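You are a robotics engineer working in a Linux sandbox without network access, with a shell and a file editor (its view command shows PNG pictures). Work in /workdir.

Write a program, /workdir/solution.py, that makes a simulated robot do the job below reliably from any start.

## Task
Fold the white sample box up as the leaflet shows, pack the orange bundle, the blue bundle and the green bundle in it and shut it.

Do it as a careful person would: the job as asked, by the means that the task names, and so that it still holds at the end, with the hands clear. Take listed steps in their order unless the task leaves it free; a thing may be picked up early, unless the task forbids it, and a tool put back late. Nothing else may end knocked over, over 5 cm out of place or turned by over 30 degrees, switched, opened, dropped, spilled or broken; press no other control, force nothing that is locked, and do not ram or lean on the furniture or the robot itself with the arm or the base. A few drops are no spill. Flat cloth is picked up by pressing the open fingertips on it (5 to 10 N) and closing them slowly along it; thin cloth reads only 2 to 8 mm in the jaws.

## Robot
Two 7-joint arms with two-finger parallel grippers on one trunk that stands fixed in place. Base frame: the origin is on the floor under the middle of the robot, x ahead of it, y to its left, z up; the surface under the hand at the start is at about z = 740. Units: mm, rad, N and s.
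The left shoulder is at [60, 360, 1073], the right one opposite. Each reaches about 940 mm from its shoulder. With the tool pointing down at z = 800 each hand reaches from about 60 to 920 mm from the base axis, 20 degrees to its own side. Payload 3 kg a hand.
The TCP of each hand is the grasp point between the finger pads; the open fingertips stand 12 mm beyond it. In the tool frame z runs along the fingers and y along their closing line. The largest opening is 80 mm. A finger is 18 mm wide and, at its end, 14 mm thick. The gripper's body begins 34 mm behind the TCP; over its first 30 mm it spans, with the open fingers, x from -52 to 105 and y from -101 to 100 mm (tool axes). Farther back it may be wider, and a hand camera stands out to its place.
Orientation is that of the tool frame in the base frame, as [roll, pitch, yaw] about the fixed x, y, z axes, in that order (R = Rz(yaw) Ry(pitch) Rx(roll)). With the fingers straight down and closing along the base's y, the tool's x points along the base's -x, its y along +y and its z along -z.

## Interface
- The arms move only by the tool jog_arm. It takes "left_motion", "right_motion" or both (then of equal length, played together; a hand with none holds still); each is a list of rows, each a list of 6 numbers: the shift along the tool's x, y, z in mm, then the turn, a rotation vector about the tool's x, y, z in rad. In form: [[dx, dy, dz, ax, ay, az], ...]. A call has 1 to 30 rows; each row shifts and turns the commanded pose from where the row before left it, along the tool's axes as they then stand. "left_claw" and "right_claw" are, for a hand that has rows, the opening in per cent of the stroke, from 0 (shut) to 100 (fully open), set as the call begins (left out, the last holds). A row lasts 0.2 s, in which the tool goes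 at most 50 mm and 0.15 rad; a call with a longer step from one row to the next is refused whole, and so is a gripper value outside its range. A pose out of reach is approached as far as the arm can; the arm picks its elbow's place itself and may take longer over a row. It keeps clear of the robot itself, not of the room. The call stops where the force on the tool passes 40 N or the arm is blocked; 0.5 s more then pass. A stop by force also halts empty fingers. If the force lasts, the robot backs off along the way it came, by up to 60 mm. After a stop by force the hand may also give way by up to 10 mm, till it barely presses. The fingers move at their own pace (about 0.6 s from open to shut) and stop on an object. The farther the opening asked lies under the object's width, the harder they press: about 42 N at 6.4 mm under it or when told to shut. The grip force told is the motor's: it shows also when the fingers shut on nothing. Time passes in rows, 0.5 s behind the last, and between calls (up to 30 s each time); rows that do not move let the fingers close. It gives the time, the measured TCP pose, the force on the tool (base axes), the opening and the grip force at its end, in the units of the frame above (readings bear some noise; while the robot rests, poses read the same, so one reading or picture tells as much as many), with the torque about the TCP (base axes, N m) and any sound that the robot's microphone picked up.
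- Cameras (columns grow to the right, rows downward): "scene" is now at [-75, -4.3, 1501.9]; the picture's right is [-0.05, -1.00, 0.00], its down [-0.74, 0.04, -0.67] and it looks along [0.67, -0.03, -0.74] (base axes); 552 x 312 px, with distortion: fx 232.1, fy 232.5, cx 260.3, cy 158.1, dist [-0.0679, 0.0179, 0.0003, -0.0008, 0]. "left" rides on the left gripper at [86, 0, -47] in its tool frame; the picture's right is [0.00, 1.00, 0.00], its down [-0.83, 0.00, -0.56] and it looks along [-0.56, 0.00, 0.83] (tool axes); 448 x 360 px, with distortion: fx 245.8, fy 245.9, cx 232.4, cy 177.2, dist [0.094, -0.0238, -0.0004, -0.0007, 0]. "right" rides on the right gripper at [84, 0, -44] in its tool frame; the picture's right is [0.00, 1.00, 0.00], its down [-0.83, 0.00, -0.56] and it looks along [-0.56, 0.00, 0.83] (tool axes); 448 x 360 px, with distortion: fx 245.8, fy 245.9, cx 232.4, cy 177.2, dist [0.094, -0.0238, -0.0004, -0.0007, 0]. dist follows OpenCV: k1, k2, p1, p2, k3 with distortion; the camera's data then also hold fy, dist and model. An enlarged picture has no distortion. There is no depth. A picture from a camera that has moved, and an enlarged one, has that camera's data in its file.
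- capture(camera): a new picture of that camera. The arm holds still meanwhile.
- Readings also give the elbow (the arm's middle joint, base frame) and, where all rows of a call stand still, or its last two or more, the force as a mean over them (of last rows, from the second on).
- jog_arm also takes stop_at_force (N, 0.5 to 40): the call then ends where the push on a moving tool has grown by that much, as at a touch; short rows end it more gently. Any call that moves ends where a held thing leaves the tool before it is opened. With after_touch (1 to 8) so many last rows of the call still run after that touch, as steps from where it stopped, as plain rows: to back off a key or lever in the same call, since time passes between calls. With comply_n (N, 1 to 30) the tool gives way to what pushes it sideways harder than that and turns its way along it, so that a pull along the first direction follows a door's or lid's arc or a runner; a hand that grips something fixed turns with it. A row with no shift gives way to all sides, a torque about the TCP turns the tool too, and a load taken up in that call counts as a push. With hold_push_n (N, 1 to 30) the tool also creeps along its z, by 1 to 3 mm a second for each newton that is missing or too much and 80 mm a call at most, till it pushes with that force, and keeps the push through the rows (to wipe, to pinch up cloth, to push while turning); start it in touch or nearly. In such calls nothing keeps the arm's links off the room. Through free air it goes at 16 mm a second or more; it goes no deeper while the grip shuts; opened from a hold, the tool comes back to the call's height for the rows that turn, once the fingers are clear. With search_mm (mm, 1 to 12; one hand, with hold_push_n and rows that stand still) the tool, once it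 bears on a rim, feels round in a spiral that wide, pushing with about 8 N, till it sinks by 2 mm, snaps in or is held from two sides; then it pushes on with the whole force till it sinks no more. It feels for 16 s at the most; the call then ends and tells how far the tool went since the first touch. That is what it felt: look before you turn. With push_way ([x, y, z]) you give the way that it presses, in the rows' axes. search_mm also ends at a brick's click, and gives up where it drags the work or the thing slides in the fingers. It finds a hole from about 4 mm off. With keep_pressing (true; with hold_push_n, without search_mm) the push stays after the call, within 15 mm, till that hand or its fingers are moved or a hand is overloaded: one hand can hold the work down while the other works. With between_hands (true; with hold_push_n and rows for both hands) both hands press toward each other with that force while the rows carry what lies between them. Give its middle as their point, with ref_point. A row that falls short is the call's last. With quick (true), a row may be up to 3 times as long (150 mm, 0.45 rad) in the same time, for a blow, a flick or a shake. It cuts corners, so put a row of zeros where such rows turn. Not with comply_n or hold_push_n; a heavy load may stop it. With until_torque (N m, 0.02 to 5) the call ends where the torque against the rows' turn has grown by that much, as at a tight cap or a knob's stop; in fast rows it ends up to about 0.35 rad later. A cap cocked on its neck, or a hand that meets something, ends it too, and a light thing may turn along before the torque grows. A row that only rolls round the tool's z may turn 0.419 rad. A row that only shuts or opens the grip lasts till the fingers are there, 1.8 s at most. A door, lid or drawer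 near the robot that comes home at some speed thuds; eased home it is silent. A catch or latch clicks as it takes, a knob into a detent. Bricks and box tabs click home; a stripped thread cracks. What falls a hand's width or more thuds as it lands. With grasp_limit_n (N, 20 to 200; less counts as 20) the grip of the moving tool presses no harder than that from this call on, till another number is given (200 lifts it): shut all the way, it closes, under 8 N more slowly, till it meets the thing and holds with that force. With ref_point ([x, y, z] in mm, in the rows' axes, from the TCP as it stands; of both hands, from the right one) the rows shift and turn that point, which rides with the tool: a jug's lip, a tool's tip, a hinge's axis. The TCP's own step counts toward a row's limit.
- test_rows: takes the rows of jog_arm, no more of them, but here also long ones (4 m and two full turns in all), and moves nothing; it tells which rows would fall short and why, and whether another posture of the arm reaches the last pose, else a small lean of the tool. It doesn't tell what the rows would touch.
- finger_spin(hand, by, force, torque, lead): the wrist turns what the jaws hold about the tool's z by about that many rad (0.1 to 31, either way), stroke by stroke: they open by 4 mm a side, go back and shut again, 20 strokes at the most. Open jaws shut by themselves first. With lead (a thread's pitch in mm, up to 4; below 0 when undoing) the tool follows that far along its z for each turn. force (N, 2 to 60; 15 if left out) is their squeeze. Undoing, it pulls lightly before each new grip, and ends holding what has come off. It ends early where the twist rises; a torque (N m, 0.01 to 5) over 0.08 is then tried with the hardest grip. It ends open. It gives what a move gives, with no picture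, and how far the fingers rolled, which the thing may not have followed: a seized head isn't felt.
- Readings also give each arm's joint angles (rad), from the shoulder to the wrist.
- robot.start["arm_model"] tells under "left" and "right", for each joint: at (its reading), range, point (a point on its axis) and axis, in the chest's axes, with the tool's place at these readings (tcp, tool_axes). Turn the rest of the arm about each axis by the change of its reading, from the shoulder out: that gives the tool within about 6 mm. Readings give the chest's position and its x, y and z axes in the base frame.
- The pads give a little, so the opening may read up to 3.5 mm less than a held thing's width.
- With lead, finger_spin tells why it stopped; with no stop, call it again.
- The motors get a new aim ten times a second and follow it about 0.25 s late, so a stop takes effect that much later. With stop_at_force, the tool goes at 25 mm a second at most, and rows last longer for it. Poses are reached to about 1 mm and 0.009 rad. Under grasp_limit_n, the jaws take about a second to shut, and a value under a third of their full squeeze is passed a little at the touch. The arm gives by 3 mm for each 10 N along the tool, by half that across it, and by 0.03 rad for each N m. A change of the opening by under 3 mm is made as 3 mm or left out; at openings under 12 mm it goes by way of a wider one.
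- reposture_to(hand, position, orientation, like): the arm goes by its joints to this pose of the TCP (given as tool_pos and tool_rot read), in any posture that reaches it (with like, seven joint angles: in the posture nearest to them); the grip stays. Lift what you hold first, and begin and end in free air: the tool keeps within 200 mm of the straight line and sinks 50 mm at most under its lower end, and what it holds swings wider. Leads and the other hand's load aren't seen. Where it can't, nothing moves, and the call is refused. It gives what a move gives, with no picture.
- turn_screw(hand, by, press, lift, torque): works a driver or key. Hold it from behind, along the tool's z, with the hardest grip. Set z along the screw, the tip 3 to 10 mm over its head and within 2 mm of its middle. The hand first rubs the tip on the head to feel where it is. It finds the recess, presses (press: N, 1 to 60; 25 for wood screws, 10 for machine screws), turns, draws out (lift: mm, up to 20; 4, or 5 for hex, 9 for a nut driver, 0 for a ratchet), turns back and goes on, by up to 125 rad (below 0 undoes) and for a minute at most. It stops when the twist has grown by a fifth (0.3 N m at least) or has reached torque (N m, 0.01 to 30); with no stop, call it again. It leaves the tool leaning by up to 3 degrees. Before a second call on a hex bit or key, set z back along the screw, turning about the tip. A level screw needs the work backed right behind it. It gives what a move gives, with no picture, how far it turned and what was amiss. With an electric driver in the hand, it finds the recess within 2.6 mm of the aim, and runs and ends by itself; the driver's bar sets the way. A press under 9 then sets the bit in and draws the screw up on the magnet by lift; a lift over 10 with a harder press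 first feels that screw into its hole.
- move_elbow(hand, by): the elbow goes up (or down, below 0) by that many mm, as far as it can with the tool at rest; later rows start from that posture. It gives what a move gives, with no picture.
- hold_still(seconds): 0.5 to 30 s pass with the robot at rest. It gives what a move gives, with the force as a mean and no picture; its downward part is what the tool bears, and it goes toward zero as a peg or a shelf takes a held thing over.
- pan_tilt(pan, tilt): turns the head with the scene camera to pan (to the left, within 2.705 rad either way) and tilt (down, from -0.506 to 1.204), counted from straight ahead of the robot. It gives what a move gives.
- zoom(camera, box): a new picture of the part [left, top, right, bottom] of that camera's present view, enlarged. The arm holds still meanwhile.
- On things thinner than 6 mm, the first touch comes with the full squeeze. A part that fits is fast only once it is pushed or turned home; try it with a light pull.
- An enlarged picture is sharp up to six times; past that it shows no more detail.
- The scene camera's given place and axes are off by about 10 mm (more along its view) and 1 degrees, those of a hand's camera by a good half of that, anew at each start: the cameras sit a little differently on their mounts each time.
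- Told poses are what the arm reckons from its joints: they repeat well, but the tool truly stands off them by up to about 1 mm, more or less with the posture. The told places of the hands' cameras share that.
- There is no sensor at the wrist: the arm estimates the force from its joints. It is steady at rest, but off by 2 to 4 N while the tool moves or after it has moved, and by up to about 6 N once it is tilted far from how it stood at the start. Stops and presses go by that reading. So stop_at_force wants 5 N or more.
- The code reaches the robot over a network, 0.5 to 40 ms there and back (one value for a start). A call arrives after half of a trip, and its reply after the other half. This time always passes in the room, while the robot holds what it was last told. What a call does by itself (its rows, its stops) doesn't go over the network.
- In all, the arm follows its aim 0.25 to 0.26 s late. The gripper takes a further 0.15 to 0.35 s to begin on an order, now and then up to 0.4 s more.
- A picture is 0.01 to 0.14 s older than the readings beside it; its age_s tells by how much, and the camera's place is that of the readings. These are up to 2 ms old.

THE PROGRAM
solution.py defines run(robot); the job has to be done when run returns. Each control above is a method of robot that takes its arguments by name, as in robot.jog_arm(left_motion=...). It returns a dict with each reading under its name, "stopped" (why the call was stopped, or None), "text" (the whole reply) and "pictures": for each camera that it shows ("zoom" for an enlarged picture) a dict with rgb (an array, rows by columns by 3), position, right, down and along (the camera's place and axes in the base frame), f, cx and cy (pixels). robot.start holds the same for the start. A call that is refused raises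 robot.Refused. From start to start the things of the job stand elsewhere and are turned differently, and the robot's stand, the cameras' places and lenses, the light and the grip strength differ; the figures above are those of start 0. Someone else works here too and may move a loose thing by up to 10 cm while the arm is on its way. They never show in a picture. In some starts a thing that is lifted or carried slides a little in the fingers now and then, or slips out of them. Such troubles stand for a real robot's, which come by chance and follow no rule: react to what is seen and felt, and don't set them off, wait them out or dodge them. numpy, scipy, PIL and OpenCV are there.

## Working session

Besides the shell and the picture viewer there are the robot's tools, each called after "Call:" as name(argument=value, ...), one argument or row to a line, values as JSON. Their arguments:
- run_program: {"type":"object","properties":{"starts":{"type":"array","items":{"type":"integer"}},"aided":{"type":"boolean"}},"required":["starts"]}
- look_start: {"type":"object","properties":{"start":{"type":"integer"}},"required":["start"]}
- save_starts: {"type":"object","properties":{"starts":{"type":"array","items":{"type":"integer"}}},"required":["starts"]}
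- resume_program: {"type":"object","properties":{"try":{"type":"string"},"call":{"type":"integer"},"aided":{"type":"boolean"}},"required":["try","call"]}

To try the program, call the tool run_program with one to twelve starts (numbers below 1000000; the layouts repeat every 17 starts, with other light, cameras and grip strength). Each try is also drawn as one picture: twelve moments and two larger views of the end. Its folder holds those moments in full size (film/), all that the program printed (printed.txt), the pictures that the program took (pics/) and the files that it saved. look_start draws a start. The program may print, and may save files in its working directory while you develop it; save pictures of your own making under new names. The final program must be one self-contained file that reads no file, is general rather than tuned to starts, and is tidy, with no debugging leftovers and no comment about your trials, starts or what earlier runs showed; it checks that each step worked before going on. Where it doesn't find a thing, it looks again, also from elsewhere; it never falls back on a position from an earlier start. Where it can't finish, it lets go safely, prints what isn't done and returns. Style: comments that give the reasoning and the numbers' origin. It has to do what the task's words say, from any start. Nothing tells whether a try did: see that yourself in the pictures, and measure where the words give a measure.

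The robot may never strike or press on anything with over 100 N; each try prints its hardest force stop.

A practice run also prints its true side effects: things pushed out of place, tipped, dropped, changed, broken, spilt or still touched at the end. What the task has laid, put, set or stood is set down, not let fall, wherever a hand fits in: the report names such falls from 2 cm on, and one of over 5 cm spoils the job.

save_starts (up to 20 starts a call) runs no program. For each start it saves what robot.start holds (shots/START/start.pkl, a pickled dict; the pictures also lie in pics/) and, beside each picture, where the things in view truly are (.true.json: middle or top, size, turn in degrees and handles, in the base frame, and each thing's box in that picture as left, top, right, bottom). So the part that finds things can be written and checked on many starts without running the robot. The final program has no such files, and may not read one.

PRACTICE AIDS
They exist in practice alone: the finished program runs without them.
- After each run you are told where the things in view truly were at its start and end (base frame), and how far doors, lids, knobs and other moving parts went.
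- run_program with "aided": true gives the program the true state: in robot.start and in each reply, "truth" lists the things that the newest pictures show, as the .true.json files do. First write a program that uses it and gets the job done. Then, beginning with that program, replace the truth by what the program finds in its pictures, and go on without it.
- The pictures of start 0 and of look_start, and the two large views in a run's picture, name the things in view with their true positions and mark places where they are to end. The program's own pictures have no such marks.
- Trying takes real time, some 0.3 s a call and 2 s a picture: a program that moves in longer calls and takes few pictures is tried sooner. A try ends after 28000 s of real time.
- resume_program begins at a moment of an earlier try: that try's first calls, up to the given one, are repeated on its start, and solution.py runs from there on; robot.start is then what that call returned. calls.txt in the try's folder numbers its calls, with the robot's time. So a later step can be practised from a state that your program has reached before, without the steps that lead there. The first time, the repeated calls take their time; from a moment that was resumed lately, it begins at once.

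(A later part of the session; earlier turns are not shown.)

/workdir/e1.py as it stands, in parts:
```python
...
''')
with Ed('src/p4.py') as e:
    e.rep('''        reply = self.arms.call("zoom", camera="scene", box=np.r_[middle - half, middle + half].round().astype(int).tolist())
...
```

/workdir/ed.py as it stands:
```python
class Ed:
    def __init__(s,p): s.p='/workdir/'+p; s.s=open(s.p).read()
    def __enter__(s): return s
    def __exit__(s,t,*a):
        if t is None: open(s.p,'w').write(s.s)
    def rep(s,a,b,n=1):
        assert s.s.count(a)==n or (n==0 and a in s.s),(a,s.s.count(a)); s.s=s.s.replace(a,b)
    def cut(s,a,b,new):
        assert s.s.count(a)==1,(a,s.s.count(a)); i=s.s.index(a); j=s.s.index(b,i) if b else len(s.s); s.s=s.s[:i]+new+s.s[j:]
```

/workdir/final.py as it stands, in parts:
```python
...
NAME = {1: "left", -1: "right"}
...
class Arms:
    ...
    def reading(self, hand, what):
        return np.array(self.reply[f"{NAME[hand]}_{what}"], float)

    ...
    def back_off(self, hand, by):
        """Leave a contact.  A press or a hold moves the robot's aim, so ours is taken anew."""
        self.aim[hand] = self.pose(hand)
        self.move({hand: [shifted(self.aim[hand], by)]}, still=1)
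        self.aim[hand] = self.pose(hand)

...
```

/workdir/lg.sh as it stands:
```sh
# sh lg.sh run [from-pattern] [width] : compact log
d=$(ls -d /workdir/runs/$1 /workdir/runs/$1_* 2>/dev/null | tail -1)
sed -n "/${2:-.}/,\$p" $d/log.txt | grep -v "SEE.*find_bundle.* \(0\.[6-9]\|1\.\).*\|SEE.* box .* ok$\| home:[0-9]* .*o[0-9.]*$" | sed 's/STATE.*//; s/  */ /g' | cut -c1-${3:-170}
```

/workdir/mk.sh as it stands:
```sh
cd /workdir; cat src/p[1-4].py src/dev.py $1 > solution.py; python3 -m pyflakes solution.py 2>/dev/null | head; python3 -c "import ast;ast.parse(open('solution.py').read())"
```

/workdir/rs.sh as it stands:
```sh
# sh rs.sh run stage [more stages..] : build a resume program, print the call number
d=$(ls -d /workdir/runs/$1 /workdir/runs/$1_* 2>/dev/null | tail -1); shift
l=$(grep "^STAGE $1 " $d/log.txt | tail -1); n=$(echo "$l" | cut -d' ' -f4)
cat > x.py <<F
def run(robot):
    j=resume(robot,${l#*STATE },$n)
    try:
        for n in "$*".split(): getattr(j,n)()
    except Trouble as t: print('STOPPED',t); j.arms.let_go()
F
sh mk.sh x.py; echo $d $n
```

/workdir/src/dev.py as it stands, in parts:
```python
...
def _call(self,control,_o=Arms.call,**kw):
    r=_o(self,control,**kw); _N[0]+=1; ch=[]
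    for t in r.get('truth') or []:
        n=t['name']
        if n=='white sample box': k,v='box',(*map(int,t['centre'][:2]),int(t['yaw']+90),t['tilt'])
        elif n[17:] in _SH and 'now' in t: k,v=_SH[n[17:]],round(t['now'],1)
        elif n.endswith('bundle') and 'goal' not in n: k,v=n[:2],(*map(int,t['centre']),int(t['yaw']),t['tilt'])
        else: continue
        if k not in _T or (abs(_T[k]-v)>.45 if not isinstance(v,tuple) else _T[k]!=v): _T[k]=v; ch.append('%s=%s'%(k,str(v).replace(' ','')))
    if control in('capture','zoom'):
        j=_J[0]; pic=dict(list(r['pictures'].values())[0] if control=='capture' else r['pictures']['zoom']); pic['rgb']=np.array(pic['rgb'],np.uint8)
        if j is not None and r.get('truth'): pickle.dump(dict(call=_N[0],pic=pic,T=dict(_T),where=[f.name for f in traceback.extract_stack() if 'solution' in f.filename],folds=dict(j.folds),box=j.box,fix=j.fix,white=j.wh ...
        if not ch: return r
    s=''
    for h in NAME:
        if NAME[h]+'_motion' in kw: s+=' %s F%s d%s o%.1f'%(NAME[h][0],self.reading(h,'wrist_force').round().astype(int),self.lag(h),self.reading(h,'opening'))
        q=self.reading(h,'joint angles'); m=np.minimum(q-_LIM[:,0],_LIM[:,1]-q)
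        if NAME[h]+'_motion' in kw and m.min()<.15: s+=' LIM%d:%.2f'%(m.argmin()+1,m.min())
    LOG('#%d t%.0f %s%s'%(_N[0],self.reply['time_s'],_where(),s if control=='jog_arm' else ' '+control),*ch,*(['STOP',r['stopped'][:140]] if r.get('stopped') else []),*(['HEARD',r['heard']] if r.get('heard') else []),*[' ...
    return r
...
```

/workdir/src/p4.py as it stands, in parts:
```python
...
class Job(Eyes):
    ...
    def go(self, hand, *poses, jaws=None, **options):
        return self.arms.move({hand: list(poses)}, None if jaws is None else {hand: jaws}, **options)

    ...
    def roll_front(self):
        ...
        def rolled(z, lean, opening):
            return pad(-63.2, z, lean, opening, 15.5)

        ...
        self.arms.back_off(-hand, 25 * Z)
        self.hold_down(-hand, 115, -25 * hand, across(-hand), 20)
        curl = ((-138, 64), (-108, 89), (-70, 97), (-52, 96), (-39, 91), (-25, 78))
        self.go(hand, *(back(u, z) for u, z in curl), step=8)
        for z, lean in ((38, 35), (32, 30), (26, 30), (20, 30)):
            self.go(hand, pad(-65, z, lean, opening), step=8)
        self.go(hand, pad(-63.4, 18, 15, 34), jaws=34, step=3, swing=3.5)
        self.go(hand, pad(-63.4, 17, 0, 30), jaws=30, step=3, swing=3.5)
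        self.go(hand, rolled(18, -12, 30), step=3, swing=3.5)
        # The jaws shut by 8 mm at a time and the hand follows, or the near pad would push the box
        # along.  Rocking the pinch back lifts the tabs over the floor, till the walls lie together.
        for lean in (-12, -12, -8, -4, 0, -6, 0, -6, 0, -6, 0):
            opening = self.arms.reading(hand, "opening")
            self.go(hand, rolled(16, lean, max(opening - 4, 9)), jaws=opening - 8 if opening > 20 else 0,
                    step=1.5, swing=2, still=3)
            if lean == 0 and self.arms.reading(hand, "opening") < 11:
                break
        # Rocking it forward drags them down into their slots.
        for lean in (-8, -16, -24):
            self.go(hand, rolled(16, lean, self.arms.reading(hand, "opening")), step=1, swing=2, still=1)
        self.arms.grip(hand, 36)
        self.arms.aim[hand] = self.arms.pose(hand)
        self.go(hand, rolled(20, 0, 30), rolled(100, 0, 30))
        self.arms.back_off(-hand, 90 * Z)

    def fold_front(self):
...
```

Call:
run_program(
  starts=[1000,1001,1006],
  aided=true,
)

```text
start 1000: the program ran to its end; ended at 666 s after 429 calls; force stops 0; side effects: none; picture: runs/068_start1000/film.png
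truly, at the start (base frame, mm): white sample box middle [584.0, -86.0, 741.0], turned -84.0 degrees; orange bundle middle [545.0, 133.0, 748.0], turned 0.0 degrees; white sample box inside top [586.0, -86.0, 743.0], turned -84.0 degrees; blue bundle middle [591.0, -361.0, 748.0], turned 179.0 degrees; green bundle middle [574.0, 207.0, 748.0], turned 4.0 degrees; white sample box right front ear middle [514.0, -248.0, 741.0], turned to -0.0 degrees (shut 90.0, open 0.0); white sample box right side middle [601.0, -238.0, 741.0], turned to 0.0 degrees (shut 90.0, open 0.0); white sample box left front ear middle [480.0, 56.0, 741.0], turned to -0.0 degrees (shut 90.0, open 0.0); black thumb nut middle [600.0, 308.0, 747.0], turned -90.0 degrees; white sample box left side middle [567.0, 66.0, 741.0], turned to 0.0 degrees (shut 90.0, open 0.0); wire staple middle [550.0, -455.0, 757.0], turned -90.0 degrees; wire staple middle [595.0, -455.0, 757.0], turned -90.0 degrees; white sample box right back ear middle [688.0, -228.0, 741.0], turned to 0.0 degrees (shut 90.0, open 0.0); black thumb nut middle [670.0, 308.0, 747.0], turned -90.0 degrees; wire staple middle [640.0, -455.0, 757.0], turned -90.0 degrees; white sample box left back ear middle [654.0, 76.0, 741.0], turned to 0.0 degrees (shut 90.0, open 0.0)
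truly, at the end (base frame, mm): white sample box middle [524.0, -38.0, 741.0], turned -89.0 degrees; orange bundle middle [526.0, -38.0, 751.0], turned -88.0 degrees; white sample box inside top [526.0, -38.0, 743.0], turned -89.0 degrees; blue bundle middle [527.0, -39.0, 767.0], turned -89.0 degrees; green bundle middle [528.0, -39.0, 783.0], turned -88.0 degrees; wire staple middle [550.0, -455.0, 757.0], turned -90.0 degrees; scrap tray middle [490.0, 410.0, 752.0], turned -90.0 degrees; wire staple middle [595.0, -455.0, 757.0], turned -90.0 degrees; wire staple middle [640.0, -455.0, 757.0], turned -90.0 degrees; black thumb nut middle [600.0, 308.0, 747.0], turned -90.0 degrees; clamp bar middle [670.0, 365.0, 744.0], turned 0.0 degrees; long squeegee middle [663.0, 540.0, 768.0], turned -90.0 degrees; black thumb nut middle [670.0, 308.0, 747.0], turned -90.0 degrees; notched rail middle [520.0, -655.0, 753.0], turned -90.0 degrees; white sample box right lid wing middle [531.0, -158.0, 776.0], turned to 95.9 degrees (shut 90.0, open 0.0); white sample box right side middle [527.0, -164.0, 768.0], turned to 91.1 degrees (shut 90.0, open 0.0)
truly, parts that move: white sample box right front ear turns from 90 (shut) to 0 (open) degrees: -0 at the start, -54.9 to 146.8 on the way, 89.6 at the end; white sample box right side turns from 90 (shut) to 0 (open) degrees: 0 at the start, 0 to 153.7 on the way, 91.1 at the end; white sample box left front ear turns from 90 (shut) to 0 (open) degrees: -0 at the start, -59.6 to 146.9 on the way, 89.6 at the end; white sample box left side turns from 90 (shut) to 0 (open) degrees: 0 at the start, 0 to 155.1 on the way, 91 at the end; white sample box right back ear turns from 90 (shut) to 0 (open) degrees: 0 at the start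, -54.8 to 149.1 on the way, 89.5 at the end; white sample box left back ear turns from 90 (shut) to 0 (open) degrees: 0 at the start, -59.5 to 148.6 on the way, 89.5 at the end; white sample box left lid wing turns from 90 (shut) to 0 (open) degrees: 0 at the start, 0 to 164 on the way, 93.2 at the end; white sample box lid turns from 90 (shut) to 0 (open) degrees: -0 at the start, -0 to 91.6 on the way, 91.6 at the end
While trying to pack the green bundle: stopped in row 4 (left hand): the held thing left the tool; the commanded pose is now the measured one
The box is folded, packed and shut.

start 1001: the program ran to its end; ended at 697 s after 447 calls; force stops 0; side effects: none; picture: runs/068_start1001/film.png
truly, at the start (base frame, mm): white sample box middle [591.0, -148.0, 741.0], turned -83.0 degrees; orange bundle middle [624.0, 118.0, 748.0], turned 5.0 degrees; white sample box inside top [593.0, -148.0, 743.0], turned -83.0 degrees; blue bundle middle [582.0, -363.0, 748.0], turned -2.0 degrees; green bundle middle [611.0, 210.0, 748.0], turned -1.0 degrees; wire staple middle [550.0, -455.0, 757.0], turned -90.0 degrees; black thumb nut middle [670.0, 308.0, 747.0], turned -90.0 degrees; white sample box right front ear middle [523.0, -311.0, 741.0], turned to -0.0 degrees (shut 90.0, open 0.0); wire staple middle [595.0, -455.0, 757.0], turned -90.0 degrees; black thumb nut middle [600.0, 308.0, 747.0], turned -90.0 degrees; black thumb nut middle [740.0, 308.0, 747.0], turned -90.0 degrees; white sample box right side middle [610.0, -300.0, 741.0], turned to 0.0 degrees (shut 90.0, open 0.0); wire staple middle [640.0, -455.0, 757.0], turned -90.0 degrees; clamp bar middle [670.0, 365.0, 744.0], turned 0.0 degrees; white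 sample box left back ear middle [660.0, 14.0, 741.0], turned to 0.0 degrees (shut 90.0, open 0.0); white sample box right back ear middle [697.0, -289.0, 741.0], turned to 0.0 degrees (shut 90.0, open 0.0)
truly, at the end (base frame, mm): white sample box middle [526.0, -41.0, 741.0], turned -89.0 degrees; orange bundle middle [529.0, -41.0, 751.0], turned -89.0 degrees; white sample box inside top [527.0, -41.0, 743.0], turned -89.0 degrees; blue bundle middle [527.0, -41.0, 767.0], turned 92.0 degrees; green bundle middle [526.0, -41.0, 783.0], turned -88.0 degrees; wire staple middle [550.0, -455.0, 757.0], turned -90.0 degrees; scrap tray middle [490.0, 410.0, 752.0], turned -90.0 degrees; wire staple middle [595.0, -455.0, 757.0], turned -90.0 degrees; wire staple middle [640.0, -455.0, 757.0], turned -90.0 degrees; black thumb nut middle [600.0, 308.0, 747.0], turned -90.0 degrees; clamp bar middle [670.0, 365.0, 744.0], turned 0.0 degrees; long squeegee middle [663.0, 540.0, 768.0], turned -90.0 degrees; black thumb nut middle [670.0, 308.0, 747.0], turned -90.0 degrees; notched rail middle [520.0, -655.0, 753.0], turned -90.0 degrees; white sample box right side middle [529.0, -167.0, 768.0], turned to 90.5 degrees (shut 90.0, open 0.0); white sample box right lid wing middle [533.0, -161.0, 776.0], turned to 96.1 degrees (shut 90.0, open 0.0)
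truly, parts that move: white sample box right front ear turns from 90 (shut) to 0 (open) degrees: -0 at the start, -60.6 to 145.4 on the way, 89.6 at the end; white sample box right side turns from 90 (shut) to 0 (open) degrees: 0 at the start, 0 to 155.4 on the way, 90.5 at the end; white sample box left back ear turns from 90 (shut) to 0 (open) degrees: 0 at the start, -48.4 to 149.5 on the way, 89.5 at the end; white sample box right back ear turns from 90 (shut) to 0 (open) degrees: 0 at the start, -60.5 to 148.1 on the way, 89.5 at the end; white sample box left lid wing turns from 90 (shut) to 0 (open) degrees: 0 at the start, 0 to 162.3 on the way, 96.1 at the end; white sample box lid turns from 90 (shut) to 0 (open) degrees: -0 at the start, -0 to 91.8 on the way, 91.8 at the end; white sample box back wall turns from 90 (shut) to 0 (open) degrees: -0 at the start, -1.2 to 90.5 on the way, 87.6 at the end; white sample box lid flap turns from 90 (shut) to 0 (open) degrees: -0 at the start, -0 to 103.7 on the way, 87.8 at the end
While trying to pack the orange bundle: stopped in row 4 (left hand): the held thing left the tool; the commanded pose is now the measured one
The box is folded, packed and shut.

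start 1006: the program ran to its end; ended at 660 s after 430 calls; force stops 0; side effects: none; picture: runs/068_start1006/film.png
truly, at the start (base frame, mm): white sample box middle [587.0, -117.0, 741.0], turned -90.0 degrees; orange bundle middle [646.0, 127.0, 748.0], turned 2.0 degrees; white sample box inside top [589.0, -117.0, 743.0], turned -90.0 degrees; blue bundle middle [599.0, -349.0, 748.0], turned -161.0 degrees; green bundle middle [756.0, 216.0, 748.0], turned 0.0 degrees; white sample box left front ear middle [499.0, 36.0, 741.0], turned to -0.0 degrees (shut 90.0, open 0.0); black thumb nut middle [650.0, 308.0, 747.0], turned -90.0 degrees; white sample box left side middle [587.0, 36.0, 741.0], turned to 0.0 degrees (shut 90.0, open 0.0); white sample box left back ear middle [675.0, 36.0, 741.0], turned to 0.0 degrees (shut 90.0, open 0.0); scrap tray middle [540.0, 410.0, 752.0], turned -90.0 degrees; black thumb nut middle [720.0, 308.0, 747.0], turned -90.0 degrees; white sample box right side middle [587.0, -270.0, 741.0], turned to 0.0 degrees (shut 90.0, open 0.0); white sample box right front ear middle [500.0, -270.0, 741.0], turned to -0.0 degrees (shut 90.0, open 0.0); white sample box right back ear middle [675.0, -270.0, 741.0], turned to 0.0 degrees (shut 90.0, open 0.0); wire staple middle [600.0, -455.0, 757.0], turned -90.0 degrees; wire staple middle [645.0, -455.0, 757.0], turned -90.0 degrees
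truly, at the end (base frame, mm): white sample box middle [527.0, -41.0, 741.0], turned -88.0 degrees; orange bundle middle [530.0, -41.0, 751.0], turned -88.0 degrees; white sample box inside top [529.0, -41.0, 743.0], turned -88.0 degrees; blue bundle middle [530.0, -41.0, 767.0], turned -88.0 degrees; green bundle middle [530.0, -42.0, 783.0], turned -88.0 degrees; scrap tray middle [540.0, 410.0, 752.0], turned -90.0 degrees; wire staple middle [600.0, -455.0, 757.0], turned -90.0 degrees; wire staple middle [645.0, -455.0, 757.0], turned -90.0 degrees; wire staple middle [690.0, -455.0, 757.0], turned -90.0 degrees; black thumb nut middle [650.0, 308.0, 747.0], turned -90.0 degrees; clamp bar middle [720.0, 365.0, 744.0], turned 0.0 degrees; white sample box right side middle [532.0, -168.0, 768.0], turned to 90.0 degrees (shut 90.0, open 0.0); white sample box right lid wing middle [536.0, -161.0, 776.0], turned to 96.0 degrees (shut 90.0, open 0.0); notched rail middle [570.0, -655.0, 753.0], turned -90.0 degrees; long squeegee middle [713.0, 540.0, 768.0], turned -90.0 degrees; black thumb nut middle [720.0, 308.0, 747.0], turned -90.0 degrees
truly, parts that move: white sample box left front ear turns from 90 (shut) to 0 (open) degrees: -0 at the start, -58.5 to 146.8 on the way, 89.6 at the end; white sample box left side turns from 90 (shut) to 0 (open) degrees: 0 at the start, 0 to 154.7 on the way, 90.4 at the end; white sample box left back ear turns from 90 (shut) to 0 (open) degrees: 0 at the start, -58.4 to 148.8 on the way, 89.5 at the end; white sample box right side turns from 90 (shut) to 0 (open) degrees: 0 at the start, 0 to 154 on the way, 90 at the end; white sample box right front ear turns from 90 (shut) to 0 (open) degrees: -0 at the start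, -56.2 to 147.7 on the way, 89.6 at the end; white sample box right back ear turns from 90 (shut) to 0 (open) degrees: 0 at the start, -56.1 to 147.8 on the way, 89.5 at the end; white sample box left lid wing turns from 90 (shut) to 0 (open) degrees: 0 at the start, 0 to 160.3 on the way, 94.6 at the end; white sample box lid turns from 90 (shut) to 0 (open) degrees: -0 at the start, -0.1 to 92 on the way, 92 at the end
The box is folded, packed and shut.
```

```bash
cd /workdir && sh lg.sh 068_start1001 "STAGE fold_front" 200 | sed -n 1,60p; ls runs/067_start1001 runs/067_start1001/film; head -3 runs/067_start1001/calls.txt
```

```text
STAGE fold_front call 197 
#204 t332 roll_front:1336 l F[0 0 0] d[ 0.2 -1.2 0. ] o0.0 r F[ 1 -2 1] d[ 1.9 0. -0.3] o79.4
#205 t334 hold_down:980 r F[-2 -2 9] d[ 2.3 -0.1 3.1] o79.7
#206 t335 hold_down:982 r F[-6 -5 24] d[ 2.3 -0.1 3. ] o79.7 LF=84.4
#208 t336 roll_front:1339 l F[ 1 -1 1] d[-0.6 -0.7 0.6] o0.0
#209 t342 roll_front:1341 l F[-1 -1 -2] d[-0.3 -0.1 0.8] o0.0 box=(527,-114,0,0) IW=6.7 WT=7.5 LF=87.7 FW=71.7 RS=87.4 LS=87.3 RF=87.7
#210 t345 roll_front:1342 l F[ 2 -1 0] d[-0.5 -0.6 0.6] o0.0 IW=1.4 WT=1.4 FW=32.5 LF=85.9 RF=84.2
#211 t347 roll_front:1343 l F[ 2 -1 0] d[-0. -0.9 1.2] o40.0
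#212 t348 roll_front:1346 r F[-1 -1 0] d[ -0.4 -0.9 -10.1] o79.4
#213 t350 hold_down:980 r F[-3 -4 9] d[ 0.1 -0.1 3.1] o79.4
#214 t351 hold_down:982 r F[-6 -6 20] d[0.2 0. 3. ] o79.4
#215 t356 roll_front:1349 l F[-6 2 5] d[-2.7 -0.2 1.3] o39.8 box=(528,-114,0,0) LF=93.9 WT=47.0 IW=12.3 FW=90.7 LS=86.8
#216 t357 roll_front:1351 l F[-4 2 6] d[-1.4 -0.3 3.5] o39.8 WT=61.3 IW=11.8
#217 t358 roll_front:1351 l F[-4 2 9] d[-1.3 -0.5 4.1] o40.1 LF=95.1 WT=79.4 LS=87.8
#218 t359 roll_front:1351 l F[-3 1 14] d[-1.5 -0.5 6.2] o40.3 WT=83.6 IW=16.3 LS=88.4
#219 t359 roll_front:1351 l F[ 0 -3 11] d[-0.6 -0.5 5.4] o40.4 LF=93.6 WT=98.1 IW=15.4 LS=90.6
#220 t361 roll_front:1352 l F[ 3 -1 8] d[ 1.6 -1. 4. ] o34.8 LF=92.6 IW=37.5 WT=98.6
#221 t363 roll_front:1353 l F[4 0 5] d[2. 0.1 3. ] o30.2 LF=91.5 IW=51.5
#222 t364 roll_front:1354 l F[4 2 6] d[2.2 0.1 3. ] o30.1 LF=90.5 IW=58.7
#223 t366 roll_front:1359 l F[-1 1 12] d[1.6 0.1 5. ] o23.6 LF=89.9 IW=84.0 WT=80.9
#224 t368 roll_front:1359 l F[ 1 -1 10] d[1.5 0.1 4.5] o16.7 IW=104.3 FW=90.1 WT=69.9
#225 t370 roll_front:1359 l F[3 2 8] d[ 3. -0.3 3.1] o10.4 box=(529,-114,0,0) IW=111.4 WT=68.6
#226 t372 roll_front:1359 l F[ 6 -1 2] d[ 3.4 -0.6 2.4] o9.4 box=(528,-114,0,0) IW=111.9 WT=68.1
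#227 t373 roll_front:1359 l F[ 7 -2 1] d[ 2.5 -0.2 1.8] o9.1 box=(528,-113,0,0) IW=112.5 WT=67.4
#228 t375 roll_front:1365 l F[5 1 5] d[3.6 0.1 3.8] o10.1 box=(528,-113,0,1) BW=0.8 IW=105.4 WT=74.9
#229 t376 roll_front:1365 l F[4 1 9] d[ 4.3 -0.2 4.8] o12.4 IW=96.4 WT=84.1 HEARD click, click
#230 t378 roll_front:1365 l F[6 1 9] d[ 4.2 -0.3 4.6] o15.2 BW=1.3 IW=94.1 WT=86.5
#231 t380 roll_front:1366 l F[0 1 1] d[ 4.2 -0.4 4.3] o36.4 box=(528,-113,0,0) BW=0.0 FW=89.5 WT=85.5
#232 t382 roll_front:1368 l F[0 1 0] d[-1.1 0.2 -4.2] o36.4
#233 t383 roll_front:1369 r F[ 1 -2 1] d[-1. -0.4 -8.3] o79.4 box=(528,-114,0,0) RS=90.8
#234 t387 home:686 l F[1 2 1] d[ 5.6 0.7 -6.4] o36.4 r F[ 1 -2 2] d[-1.5 0.4 -0.6] o79.4 RF=89.6
STAGE fold_lid_flaps call 236 
#243 t394 lift_flap:1218 l F[ 2 -1 1] d[-2.4 -1.8 0.6] o0.0 r F[-1 -2 1] d[-0.5 0.5 -0.4] o69.5
#244 t395 lift_flap:1218 l F[ 1 -1 1] d[-0.5 0.9 -1.3] o0.0
#245 t397 hold_down:980 r F[-3 -3 12] d[0.3 0.1 3.2] o69.6
#246 t398 hold_down:982 r F[-10 -7 31] d[0.4 0.1 2.9] o69.6
#248 t400 lift_edge:998 l F[1 0 0] d[-1.4 0.8 -0.3] o0.0
#249 t402 lift_edge:1000 l F[0 2 6] d[-1. 0.6 2.7] o0.0
#250 t403 lift_edge:1002 l F[1 0 0] d[-0.8 0.5 0. ] o0.0
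#251 t404 lift_edge:1004 l F[ 0 -1 0] d[ 0.9 1.2 -0.7] o0.0
#252 t406 lift_edge:1005 l F[-1 6 2] d[ 0.8 3.8 -1. ] o0.0 box=(528,-113,0,0)
#253 t408 lift_edge:1006 l F[-2 10 2] d[1.1 4.6 0. ] o0.0 LW=38.3
#254 t409 lift_edge:1010 l F[0 0 0] d[ 0.3 1. -0.3] o0.0 LW=14.0
#255 t412 lift_edge:1011 l F[-1 6 3] d[1. 4.5 1. ] o0.0 LW=55.3
#256 t414 lift_flap:1226 l F[1 1 3] d[1. 0.7 1.2] o0.0 LW=161.8
#257 t423 lift_flap:1227 hold_still LW=162.3
#258 t426 lift_flap:1228 l F[1 1 1] d[ 0.5 1.5 -1.2] o0.0 LW=96.6
#259 t428 lift_flap:1229 r F[ 0 -1 0] d[ -1.4 -0.4 -12.5] o69.5
 SEE measure:898 fit_folds LW 97.5(96.6) 0.78
 SEE measure:898 fit_folds LW 97.5(96.6) 0.77
#269 t437 lift_flap:1218 l F[ 0 -1 -1] d[ 0.8 0.5 -1. ] o70.3 r F[-1 0 1] d[-0.4 -0. -0.7] o0.0
#270 t440 hold_down:980 l F[-2 2 7] d[0.9 0.9 3.1] o70.4
#271 t441 hold_down:982 l F[-10 7 31] d[ 1.9 -0. 2.9] o70.4 box=(529,-114,0,0)
#273 t443 lift_edge:998 r F[ 0 -1 4] d[-0.5 0.5 -0.1] o0.0
#274 t445 lift_edge:1000 r F[-2 -3 11] d[-0.1 0.6 2.8] o0.0
#275 t446 lift_edge:1002 r F[ 0 -2 2] d[-0.8 0.7 -1.3] o0.0
#276 t447 lift_edge:1004 r F[-1 -1 3] d[ 0.5 -0.6 0.3] o0.0
#277 t448 lift_edge:1005 r F[ -1 -11 2] d[ 0.7 -5.8 0.5] o0.0 box=(530,-114,0,0)
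#278 t450 lift_edge:1006 r F[ -2 -11 1] d[ 0.7 -5.4 1.3] o0.0 RW=39.3
#279 t452 lift_edge:1010 r F[ 0 -2 2] d[ 0.3 -0.3 1.1] o0.0 RW=14.7
runs/067_start1001:
calls.txt
film
film.png
pics
printed.txt
solution.py

runs/067_start1001/film:
00_0s.png
01_22s.png
02_47s.png
03_71s.png
04_99s.png
05_125s.png
06_152s.png
07_197s.png
08_248s.png
09_312s.png
10_388s.png
11_476s.png
1 2.9 s jog_arm
2 7.2 s reposture_to
3 11.6 s reposture_to
```

```bash
cd /workdir && sed -n 195,260p runs/067_start1001/calls.txt | tr '\n' ';'; echo; sed -n 195,275p runs/067_start1000/calls.txt | tr '\n' ';'
```

```text
195 319.1 s jog_arm;196 320.4 s jog_arm;197 323.5 s jog_arm;198 323.5 s zoom;199 324.3 s jog_arm;200 324.3 s zoom;201 324.7 s zoom;202 325.1 s zoom;203 325.6 s zoom;204 325.7 s zoom;205 329.6 s jog_arm;206 331.8 s jog_arm;207 333.1 s jog_arm;208 333.1 s zoom;209 334.2 s jog_arm;210 339.9 s jog_arm;211 342.7 s jog_arm;212 344.6 s jog_arm;213 345.5 s jog_arm;214 347.9 s jog_arm;215 349.2 s jog_arm;216 354.1 s jog_arm;217 355.1 s jog_arm;218 355.8 s jog_arm;219 356.5 s jog_arm;220 357.2 s jog_arm;221 358.8 s jog_arm;222 360.3 s jog_arm;223 361.6 s jog_arm;224 363.9 s jog_arm;225 365.7 s jog_arm;226 366.6 s jog_arm;227 368.9 s jog_arm;228 370.2 s jog_arm;229 371.4 s jog_arm;230 372.9 s jog_arm;231 374.2 s jog_arm;232 375.4 s jog_arm;233 378.6 s jog_arm;234 378.6 s zoom;235 380.2 s jog_arm;236 380.2 s zoom;237 380.6 s zoom;238 381.0 s zoom;239 381.4 s zoom;240 381.6 s zoom;241 385.5 s jog_arm;242 387.6 s jog_arm;243 389.0 s jog_arm;244 389.0 s zoom;245 390.2 s jog_arm;246 396.1 s jog_arm;247 398.8 s jog_arm;248 400.9 s jog_arm;249 401.8 s jog_arm;250 404.2 s jog_arm;251 405.5 s jog_arm;252 410.4 s jog_arm;253 412.4 s jog_arm;254 413.7 s jog_arm;255 414.8 s jog_arm;256 416.3 s jog_arm;257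 417.7 s jog_arm;258 418.8 s jog_arm;259 421.7 s jog_arm;260 426.5 s reposture_to;
195 314.4 s jog_arm;196 320.2 s jog_arm;197 322.9 s jog_arm;198 324.8 s jog_arm;199 325.8 s jog_arm;200 328.1 s jog_arm;201 329.4 s jog_arm;202 334.4 s jog_arm;203 335.3 s jog_arm;204 336.1 s jog_arm;205 336.8 s jog_arm;206 337.6 s jog_arm;207 339.1 s jog_arm;208 340.6 s jog_arm;209 342.0 s jog_arm;210 343.5 s jog_arm;211 344.8 s jog_arm;212 346.9 s jog_arm;213 348.1 s jog_arm;214 350.0 s jog_arm;215 351.4 s jog_arm;216 352.5 s jog_arm;217 354.0 s jog_arm;218 355.4 s jog_arm;219 356.5 s jog_arm;220 359.8 s jog_arm;221 359.8 s zoom;222 361.4 s jog_arm;223 361.4 s zoom;224 361.8 s zoom;225 362.2 s zoom;226 362.6 s zoom;227 362.8 s zoom;228 366.8 s jog_arm;229 368.9 s jog_arm;230 370.2 s jog_arm;231 370.3 s zoom;232 371.6 s jog_arm;233 377.3 s jog_arm;234 380.1 s jog_arm;235 382.0 s jog_arm;236 382.9 s jog_arm;237 385.3 s jog_arm;238 386.6 s jog_arm;239 391.5 s jog_arm;240 392.6 s jog_arm;241 393.4 s jog_arm;242 394.1 s jog_arm;243 394.8 s jog_arm;244 396.4 s jog_arm;245 397.9 s jog_arm;246 400.0 s jog_arm;247 401.5 s jog_arm;248 403.3 s jog_arm;249 404.8 s jog_arm;250 406.5 s jog_arm;251 408.1 s jog_arm;252 409.6 s jog_arm;253 411.1 s jog_arm;254 412.7 s jog_arm;255 414.2 s jog_arm;256 416.6 s jog_arm;257 418.4 s jog_arm;258 419.7 s jog_arm;259 422.4 s jog_arm;260 423.1 s jog_arm;261 423.1 s zoom;262 423.9 s jog_arm;263 424.0 s zoom;264 424.3 s zoom;265 424.8 s zoom;266 425.2 s zoom;267 425.4 s zoom;268 428.7 s jog_arm;269 429.5 s jog_arm;270 431.6 s jog_arm;271 432.9 s jog_arm;272 433.0 s zoom;273 434.4 s jog_arm;274 436.6 s jog_arm;275 437.3 s jog_arm;
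```

```bash
cd /workdir && python3 - <<'E'
from ed import Ed
with Ed('src/dev.py') as e:
    e.rep("if NAME[h]+'_motion' in kw: s+=","if NAME[h]+'_motion' in kw or np.abs(self.reading(h,'wrist_force')).max()>7: s+=")
E
sh rs.sh 068_start1001 fold_front
```

```text
/workdir/runs/068_start1001 197
```

Call:
resume_program(
  try="068_start1001",
  call=197,
  aided=true,
)

```text
start 1001: the program ran to its end; ended at 387 s after 41 calls; force stops 0; side effects: none; picture: runs/069_start1001/film.png
truly, at the start (base frame, mm): white sample box middle [591.0, -148.0, 741.0], turned -83.0 degrees; orange bundle middle [624.0, 118.0, 748.0], turned 5.0 degrees; white sample box inside top [593.0, -148.0, 743.0], turned -83.0 degrees; blue bundle middle [582.0, -363.0, 748.0], turned -2.0 degrees; green bundle middle [611.0, 210.0, 748.0], turned -1.0 degrees; wire staple middle [550.0, -455.0, 757.0], turned -90.0 degrees; black thumb nut middle [670.0, 308.0, 747.0], turned -90.0 degrees; white sample box right front ear middle [523.0, -311.0, 741.0], turned to -0.0 degrees (shut 90.0, open 0.0); wire staple middle [595.0, -455.0, 757.0], turned -90.0 degrees; black thumb nut middle [600.0, 308.0, 747.0], turned -90.0 degrees; black thumb nut middle [740.0, 308.0, 747.0], turned -90.0 degrees; white sample box right side middle [610.0, -300.0, 741.0], turned to 0.0 degrees (shut 90.0, open 0.0); wire staple middle [640.0, -455.0, 757.0], turned -90.0 degrees; clamp bar middle [670.0, 365.0, 744.0], turned 0.0 degrees; white sample box left back ear middle [660.0, 14.0, 741.0], turned to 0.0 degrees (shut 90.0, open 0.0); white sample box right back ear middle [697.0, -289.0, 741.0], turned to 0.0 degrees (shut 90.0, open 0.0)
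truly, at the end (base frame, mm): white sample box middle [528.0, -113.0, 741.0], turned -90.0 degrees; orange bundle middle [624.0, 118.0, 748.0], turned 5.0 degrees; white sample box inside top [529.0, -113.0, 743.0], turned -90.0 degrees; blue bundle middle [588.0, -371.0, 748.0], turned 0.0 degrees; green bundle middle [611.0, 210.0, 748.0], turned -1.0 degrees; wire staple middle [550.0, -455.0, 757.0], turned -90.0 degrees; scrap tray middle [490.0, 410.0, 752.0], turned -90.0 degrees; wire staple middle [595.0, -455.0, 757.0], turned -90.0 degrees; wire staple middle [640.0, -455.0, 757.0], turned -90.0 degrees; black thumb nut middle [600.0, 308.0, 747.0], turned -90.0 degrees; white sample box right side middle [528.0, -240.0, 768.0], turned to 90.7 degrees (shut 90.0, open 0.0); clamp bar middle [670.0, 365.0, 744.0], turned 0.0 degrees; long squeegee middle [663.0, 540.0, 768.0], turned -90.0 degrees; black thumb nut middle [670.0, 308.0, 747.0], turned -90.0 degrees; white sample box right back ear middle [588.0, -210.0, 768.0], turned to 85.8 degrees (shut 90.0, open 0.0); notched rail middle [520.0, -655.0, 753.0], turned -90.0 degrees
truly, parts that move: white sample box right front ear turns from 90 (shut) to 0 (open) degrees: -0 at the start, -60.6 to 145.4 on the way, 89.6 at the end; white sample box right side turns from 90 (shut) to 0 (open) degrees: 0 at the start, 0 to 155.4 on the way, 90.7 at the end; white sample box left back ear turns from 90 (shut) to 0 (open) degrees: 0 at the start, -48.4 to 149.5 on the way, 86.1 at the end; white sample box right back ear turns from 90 (shut) to 0 (open) degrees: 0 at the start, -60.5 to 148.1 on the way, 85.8 at the end; white sample box left lid wing turns from 90 (shut) to 0 (open) degrees: 0 at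 the start, 0 to 0.1 on the way, 0.1 at the end; white sample box lid turns from 90 (shut) to 0 (open) degrees: -0 at the start, -0 to 0.9 on the way, -0 at the end; white sample box back wall turns from 90 (shut) to 0 (open) degrees: -0 at the start, -1.2 to 1.1 on the way, 0 at the end; white sample box lid flap turns from 90 (shut) to 0 (open) degrees: -0 at the start, -0 to -0 on the way, 0 at the end
```

```bash
cd /workdir && sh lg.sh 069 . 200
```

```text
#198 t326 picture:785 capture box=(526,-115,0,0) or=(624,118,748,5,0) bl=(588,-371,748,0,0) gr=(611,210,748,-1,0) RS=89.9 RF=83.6 RB=85.9
STAGE fold_front call 198 
#205 t332 roll_front:1336 l F[ 1 -1 -1] d[-2. 2. -0.5] o0.0 r F[-1 -1 2] d[ 0.4 -0.1 -1.4] o79.4 BW=-0.0 IW=-0.0 LID=0.0 WT=-0.0 LB=86.5 FW=0.1 LF=84.5 RW=0.1
#206 t333 roll_front:1336 l F[ 2 -1 -1] d[ 0.1 -0.3 -0.3] o0.0
#207 t335 hold_down:980 r F[-2 -3 13] d[ 1.4 -0.1 3.2] o79.4
#208 t336 hold_down:982 r F[-5 -5 23] d[1.4 0. 3.1] o79.4
#210 t337 roll_front:1339 l F[ 1 0 -1] d[-0.6 -0.4 0.2] o0.0 r F[-5 -5 25] d[1.5 0. 3.1] o79.4
#211 t343 roll_front:1341 l F[-1 0 -1] d[-0.7 -0.5 0.5] o0.0 r F[-1 -2 25] d[1.8 0.4 3.3] o79.4 box=(527,-114,0,0) IW=6.6 WT=7.5 LF=87.7 FW=71.4 RS=87.4 LS=87.3 RF=87.7
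#212 t346 roll_front:1342 l F[ 2 -1 0] d[-0.1 -0.4 0.2] o0.0 r F[-1 -2 24] d[1.8 0.5 3.3] o79.4 IW=1.4 WT=1.4 FW=32.3 LF=85.9 RF=84.2
#213 t348 roll_front:1343 l F[ 2 -1 1] d[-0.5 -0.3 0.4] o40.0 r F[-1 -2 24] d[1.8 0.5 3.3] o79.4
#214 t349 roll_front:1346 r F[0 0 0] d[ -1. -0.7 -10.1] o79.4
#215 t351 hold_down:980 r F[-3 -2 8] d[0.2 0. 3.2] o79.7 TK=0.0
#216 t352 hold_down:982 r F[-8 -6 22] d[0.3 0.1 3.1] o79.7
#217 t358 roll_front:1349 l F[-6 1 5] d[-3.4 -0.3 1.4] o39.8 r F[-3 -5 20] d[ 1.5 -0.2 2.9] o79.6 box=(528,-114,0,0) LF=96.0 WT=45.5 IW=12.2 FW=90.7 LS=86.7
#218 t358 roll_front:1351 l F[-3 1 6] d[-2. -0.6 2.8] o39.8 r F[-3 -5 20] d[ 1.6 -0.2 2.9] o79.6 LF=96.6 WT=62.6 IW=11.4
#219 t359 roll_front:1351 l F[-4 2 12] d[-1.9 -1.2 4.3] o40.0 r F[-2 -4 19] d[ 1.6 -0.2 2.9] o79.6 WT=78.7 IW=12.4 LS=87.5
#220 t360 roll_front:1351 l F[-4 2 18] d[-2. -1.1 7.1] o40.6 r F[-2 -4 20] d[ 1.6 -0.2 2.9] o79.6 IW=19.6
#221 t361 roll_front:1351 l F[ 0 -1 7] d[ 0.4 -1.1 3. ] o40.4 r F[-3 -4 20] d[ 1.6 -0.2 2.9] o79.6 LF=93.6 WT=94.0 IW=24.7 LS=90.0
#222 t362 roll_front:1352 l F[ 2 -1 9] d[ 1.4 -1.4 4.1] o34.7 r F[-3 -5 20] d[ 1.6 -0.1 2.9] o79.6 LF=92.6 IW=37.6 WT=98.5 LS=90.5
#223 t364 roll_front:1353 l F[3 1 6] d[ 2.3 -0.2 2.5] o30.1 r F[-3 -5 20] d[1.5 0. 2.9] o79.6 LF=91.5 IW=51.6
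#224 t365 roll_front:1354 l F[4 2 6] d[ 2.6 -0.7 2.9] o30.1 r F[-3 -5 20] d[1.5 0. 2.9] o79.6 LF=90.5 IW=58.8
#225 t367 roll_front:1359 l F[-1 3 11] d[ 1.2 -0.6 4.5] o23.2 r F[-2 -4 20] d[1.6 0. 2.9] o79.6 LF=89.6 IW=85.8 FW=90.0 WT=80.0
#226 t369 roll_front:1359 l F[2 4 9] d[ 1.7 -0.7 4.3] o16.7 r F[-2 -4 19] d[ 1.9 -0.1 2.9] o79.4 IW=104.0 WT=70.2
#227 t371 roll_front:1359 l F[5 0 5] d[ 2.9 -0.8 2.7] o10.6 r F[-2 -4 20] d[2.2 0.1 3.1] o79.4 box=(529,-114,0,0) IW=111.2 WT=68.9
#228 t372 roll_front:1359 l F[8 0 3] d[ 3.5 -0.8 2.1] o9.5 r F[-4 -4 20] d[1.7 0.5 3.1] o79.4 box=(528,-114,0,0)
#229 t374 roll_front:1359 l F[ 8 -2 2] d[ 2.7 -0.6 1.5] o9.2 r F[-5 -3 20] d[1.2 1. 3.2] o79.4 box=(528,-113,0,0) WT=68.4
#230 t375 roll_front:1365 l F[6 2 6] d[ 3.4 -0.5 2.6] o10.3 r F[-4 -3 20] d[1.1 1. 3.2] o79.4 box=(528,-113,0,1) BW=0.5 IW=103.9 WT=76.5
#231 t377 roll_front:1365 l F[6 2 8] d[ 4.3 -0.7 4.4] o12.5 r F[-4 -3 19] d[1.1 1. 3.2] o79.4 BW=1.1 IW=96.7 FW=90.5 WT=83.8 HEARD click, click
#232 t378 roll_front:1365 l F[ 5 2 10] d[ 4.5 -0.6 4.3] o15.4 r F[-4 -3 20] d[1.1 1. 3.2] o79.4 IW=94.7 WT=85.9
#233 t381 roll_front:1366 l F[0 1 2] d[ 4.3 -0.6 4. ] o35.5 r F[-4 -3 20] d[1.1 1. 3.2] o79.4 box=(528,-113,0,0) BW=0.0 FW=89.5 WT=84.9
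#234 t382 roll_front:1368 l F[ 1 1 -2] d[-1.9 0.4 -4.2] o35.5 r F[-4 -3 19] d[1.1 1. 3.2] o79.4
#235 t384 roll_front:1369 r F[ 2 -2 -1] d[-1.3 -0.6 -8.8] o79.4 RS=90.7
#236 t386 home:686 l F[1 1 0] d[ 6.1 0.4 -5.9] o35.5 r F[ 0 -1 0] d[ 0.6 -0.8 0.5] o79.4 RF=89.6
```

```bash
cd /workdir && cp -r src src_067 && python3 - <<'E'
from ed import Ed
with Ed('src/p4.py') as e:
    e.rep("""        self.go(hand, rolled(18, -12, 30), step=3, swing=3.5)
""","""        self.go(hand, rolled(18, -12, 30), step=3, swing=3.5)
        self.arms.back_off(-hand, 90 * Z)
""")
    e.rep("""        self.go(hand, rolled(20, 0, 30), rolled(100, 0, 30))
        self.arms.back_off(-hand, 90 * Z)
""","""        self.go(hand, rolled(20, 0, 30), rolled(100, 0, 30))
""")
E
sh rs.sh 068_start1001 fold_front
```

```text
/workdir/runs/068_start1001 197
```

Call:
resume_program(
  try="068_start1001",
  call=197,
  aided=true,
)

```text
start 1001: the program ran to its end; ended at 388 s after 41 calls; force stops 0; side effects: none; picture: runs/070_start1001/film.png
truly, at the start (base frame, mm): white sample box middle [591.0, -148.0, 741.0], turned -83.0 degrees; orange bundle middle [624.0, 118.0, 748.0], turned 5.0 degrees; white sample box inside top [593.0, -148.0, 743.0], turned -83.0 degrees; blue bundle middle [582.0, -363.0, 748.0], turned -2.0 degrees; green bundle middle [611.0, 210.0, 748.0], turned -1.0 degrees; wire staple middle [550.0, -455.0, 757.0], turned -90.0 degrees; black thumb nut middle [670.0, 308.0, 747.0], turned -90.0 degrees; white sample box right front ear middle [523.0, -311.0, 741.0], turned to -0.0 degrees (shut 90.0, open 0.0); wire staple middle [595.0, -455.0, 757.0], turned -90.0 degrees; black thumb nut middle [600.0, 308.0, 747.0], turned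 -90.0 degrees; black thumb nut middle [740.0, 308.0, 747.0], turned -90.0 degrees; white sample box right side middle [610.0, -300.0, 741.0], turned to 0.0 degrees (shut 90.0, open 0.0); wire staple middle [640.0, -455.0, 757.0], turned -90.0 degrees; clamp bar middle [670.0, 365.0, 744.0], turned 0.0 degrees; white sample box left back ear middle [660.0, 14.0, 741.0], turned to 0.0 degrees (shut 90.0, open 0.0); white sample box right back ear middle [697.0, -289.0, 741.0], turned to 0.0 degrees (shut 90.0, open 0.0)
truly, at the end (base frame, mm): white sample box middle [526.0, -115.0, 742.0], turned -90.0 degrees; orange bundle middle [624.0, 118.0, 748.0], turned 5.0 degrees; white sample box inside top [528.0, -115.0, 743.0], turned -90.0 degrees; blue bundle middle [588.0, -371.0, 748.0], turned 0.0 degrees; green bundle middle [611.0, 210.0, 748.0], turned -1.0 degrees; wire staple middle [550.0, -455.0, 757.0], turned -90.0 degrees; scrap tray middle [490.0, 410.0, 752.0], turned -90.0 degrees; wire staple middle [595.0, -455.0, 757.0], turned -90.0 degrees; wire staple middle [640.0, -455.0, 757.0], turned -90.0 degrees; black thumb nut middle [600.0, 308.0, 747.0], turned -90.0 degrees; white sample box right side middle [527.0, -241.0, 768.0], turned to 90.6 degrees (shut 90.0, open 0.0); clamp bar middle [670.0, 365.0, 744.0], turned 0.0 degrees; white sample box right front ear middle [468.0, -212.0, 768.0], turned to 89.6 degrees (shut 90.0, open 0.0); long squeegee middle [663.0, 540.0, 768.0], turned -90.0 degrees; black thumb nut middle [670.0, 308.0, 747.0], turned -90.0 degrees; white sample box right back ear middle [587.0, -211.0, 768.0], turned to 85.6 degrees (shut 90.0, open 0.0)
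truly, parts that move: white sample box right front ear turns from 90 (shut) to 0 (open) degrees: -0 at the start, -0 to 90 on the way, 89.6 at the end; white sample box right side turns from 90 (shut) to 0 (open) degrees: 0 at the start, 0 to 90.6 on the way, 90.6 at the end; white sample box left back ear turns from 90 (shut) to 0 (open) degrees: 0 at the start, 0 to 86.5 on the way, 86.4 at the end; white sample box right back ear turns from 90 (shut) to 0 (open) degrees: 0 at the start, 0 to 85.9 on the way, 85.6 at the end; white sample box back wall turns from 90 (shut) to 0 (open) degrees: -0 at the start, -0.2 to 1.8 on the way, -0.2 at the end; white sample box inner wall turns from 90 (shut) to 0 (open) degrees: -0 at the start, -0 to 111.7 on the way, 95 at the end; white sample box lid turns from 90 (shut) to 0 (open) degrees: 0 at the start, 0 to 0.1 on the way, 0.1 at the end; white sample box wall top turns from 90 (shut) to 0 (open) degrees: -0 at the start, -0 to 98.5 on the way, 84.1 at the end
```

```bash
cd /workdir && sh lg.sh 070 "^#22[2-9]" 200
```

```text
#222 t362 roll_front:1352 l F[ 4 -1 8] d[ 1.6 -0.3 3. ] o34.8 r F[-2 -5 20] d[1.6 0.9 3. ] o79.7 LF=92.2 IW=39.5 WT=98.5
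#223 t363 roll_front:1353 l F[3 1 5] d[ 2.6 -0.1 2.8] o30.1 r F[-2 -5 20] d[1.5 1. 3. ] o79.6 LF=91.1 IW=51.9
#224 t365 roll_front:1354 l F[5 3 7] d[ 2.6 -0.1 2.5] o30.2 r F[-2 -4 20] d[1.5 1. 3. ] o79.6 LF=90.1 IW=58.8
#225 t366 roll_front:1355 r F[ 0 -1 2] d[-1.9 -0.2 -8.9] o79.4 box=(527,-113,0,0) RF=90.0
#226 t368 roll_front:1360 l F[-4 2 9] d[ 0.9 -0.3 3.5] o24.2 box=(527,-114,0,0) IW=82.4 WT=81.9
#227 t370 roll_front:1360 l F[0 1 7] d[ 1.7 -0.5 3.1] o17.9 box=(528,-114,0,0) LF=89.6 IW=101.9 FW=90.0 WT=70.9 RS=90.5
#228 t372 roll_front:1360 l F[-1 0 4] d[ 1.3 -0.2 1.5] o10.6 box=(528,-113,0,0) IW=111.0 WT=69.0
#229 t373 roll_front:1360 l F[1 0 3] d[0.7 0.3 1.5] o9.4 box=(525,-113,0,0)
#230 t375 roll_front:1360 l F[0 0 0] d[-0.1 0.2 0.3] o9.2 IW=111.7 WT=68.3
#231 t376 roll_front:1366 l F[0 1 5] d[ 1.2 -0.4 3.1] o10.1 box=(525,-114,0,1) IW=105.1 WT=75.2 BW=1.2
#232 t378 roll_front:1366 l F[1 1 8] d[ 1.9 -1. 4.1] o12.4 box=(525,-114,0,2) IW=97.3 FW=90.5 WT=83.2 BW=1.7 HEARD click, click
#233 t380 roll_front:1366 l F[-2 1 12] d[ 2.3 -1.1 4.3] o15.2 IW=95.2 WT=85.4
#234 t382 roll_front:1367 l F[0 2 0] d[ 2.6 -1.6 6.7] o36.4 box=(526,-115,0,0) FW=89.5 WT=84.1 BW=-0.2 SHORT left row 1 (row 1: the arm can't take that pose from this posture; short by 0.0 mm and 0.07
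#235 t383 roll_front:1369 l F[1 1 0] d[-2.5 2. -6.6] o36.4
```

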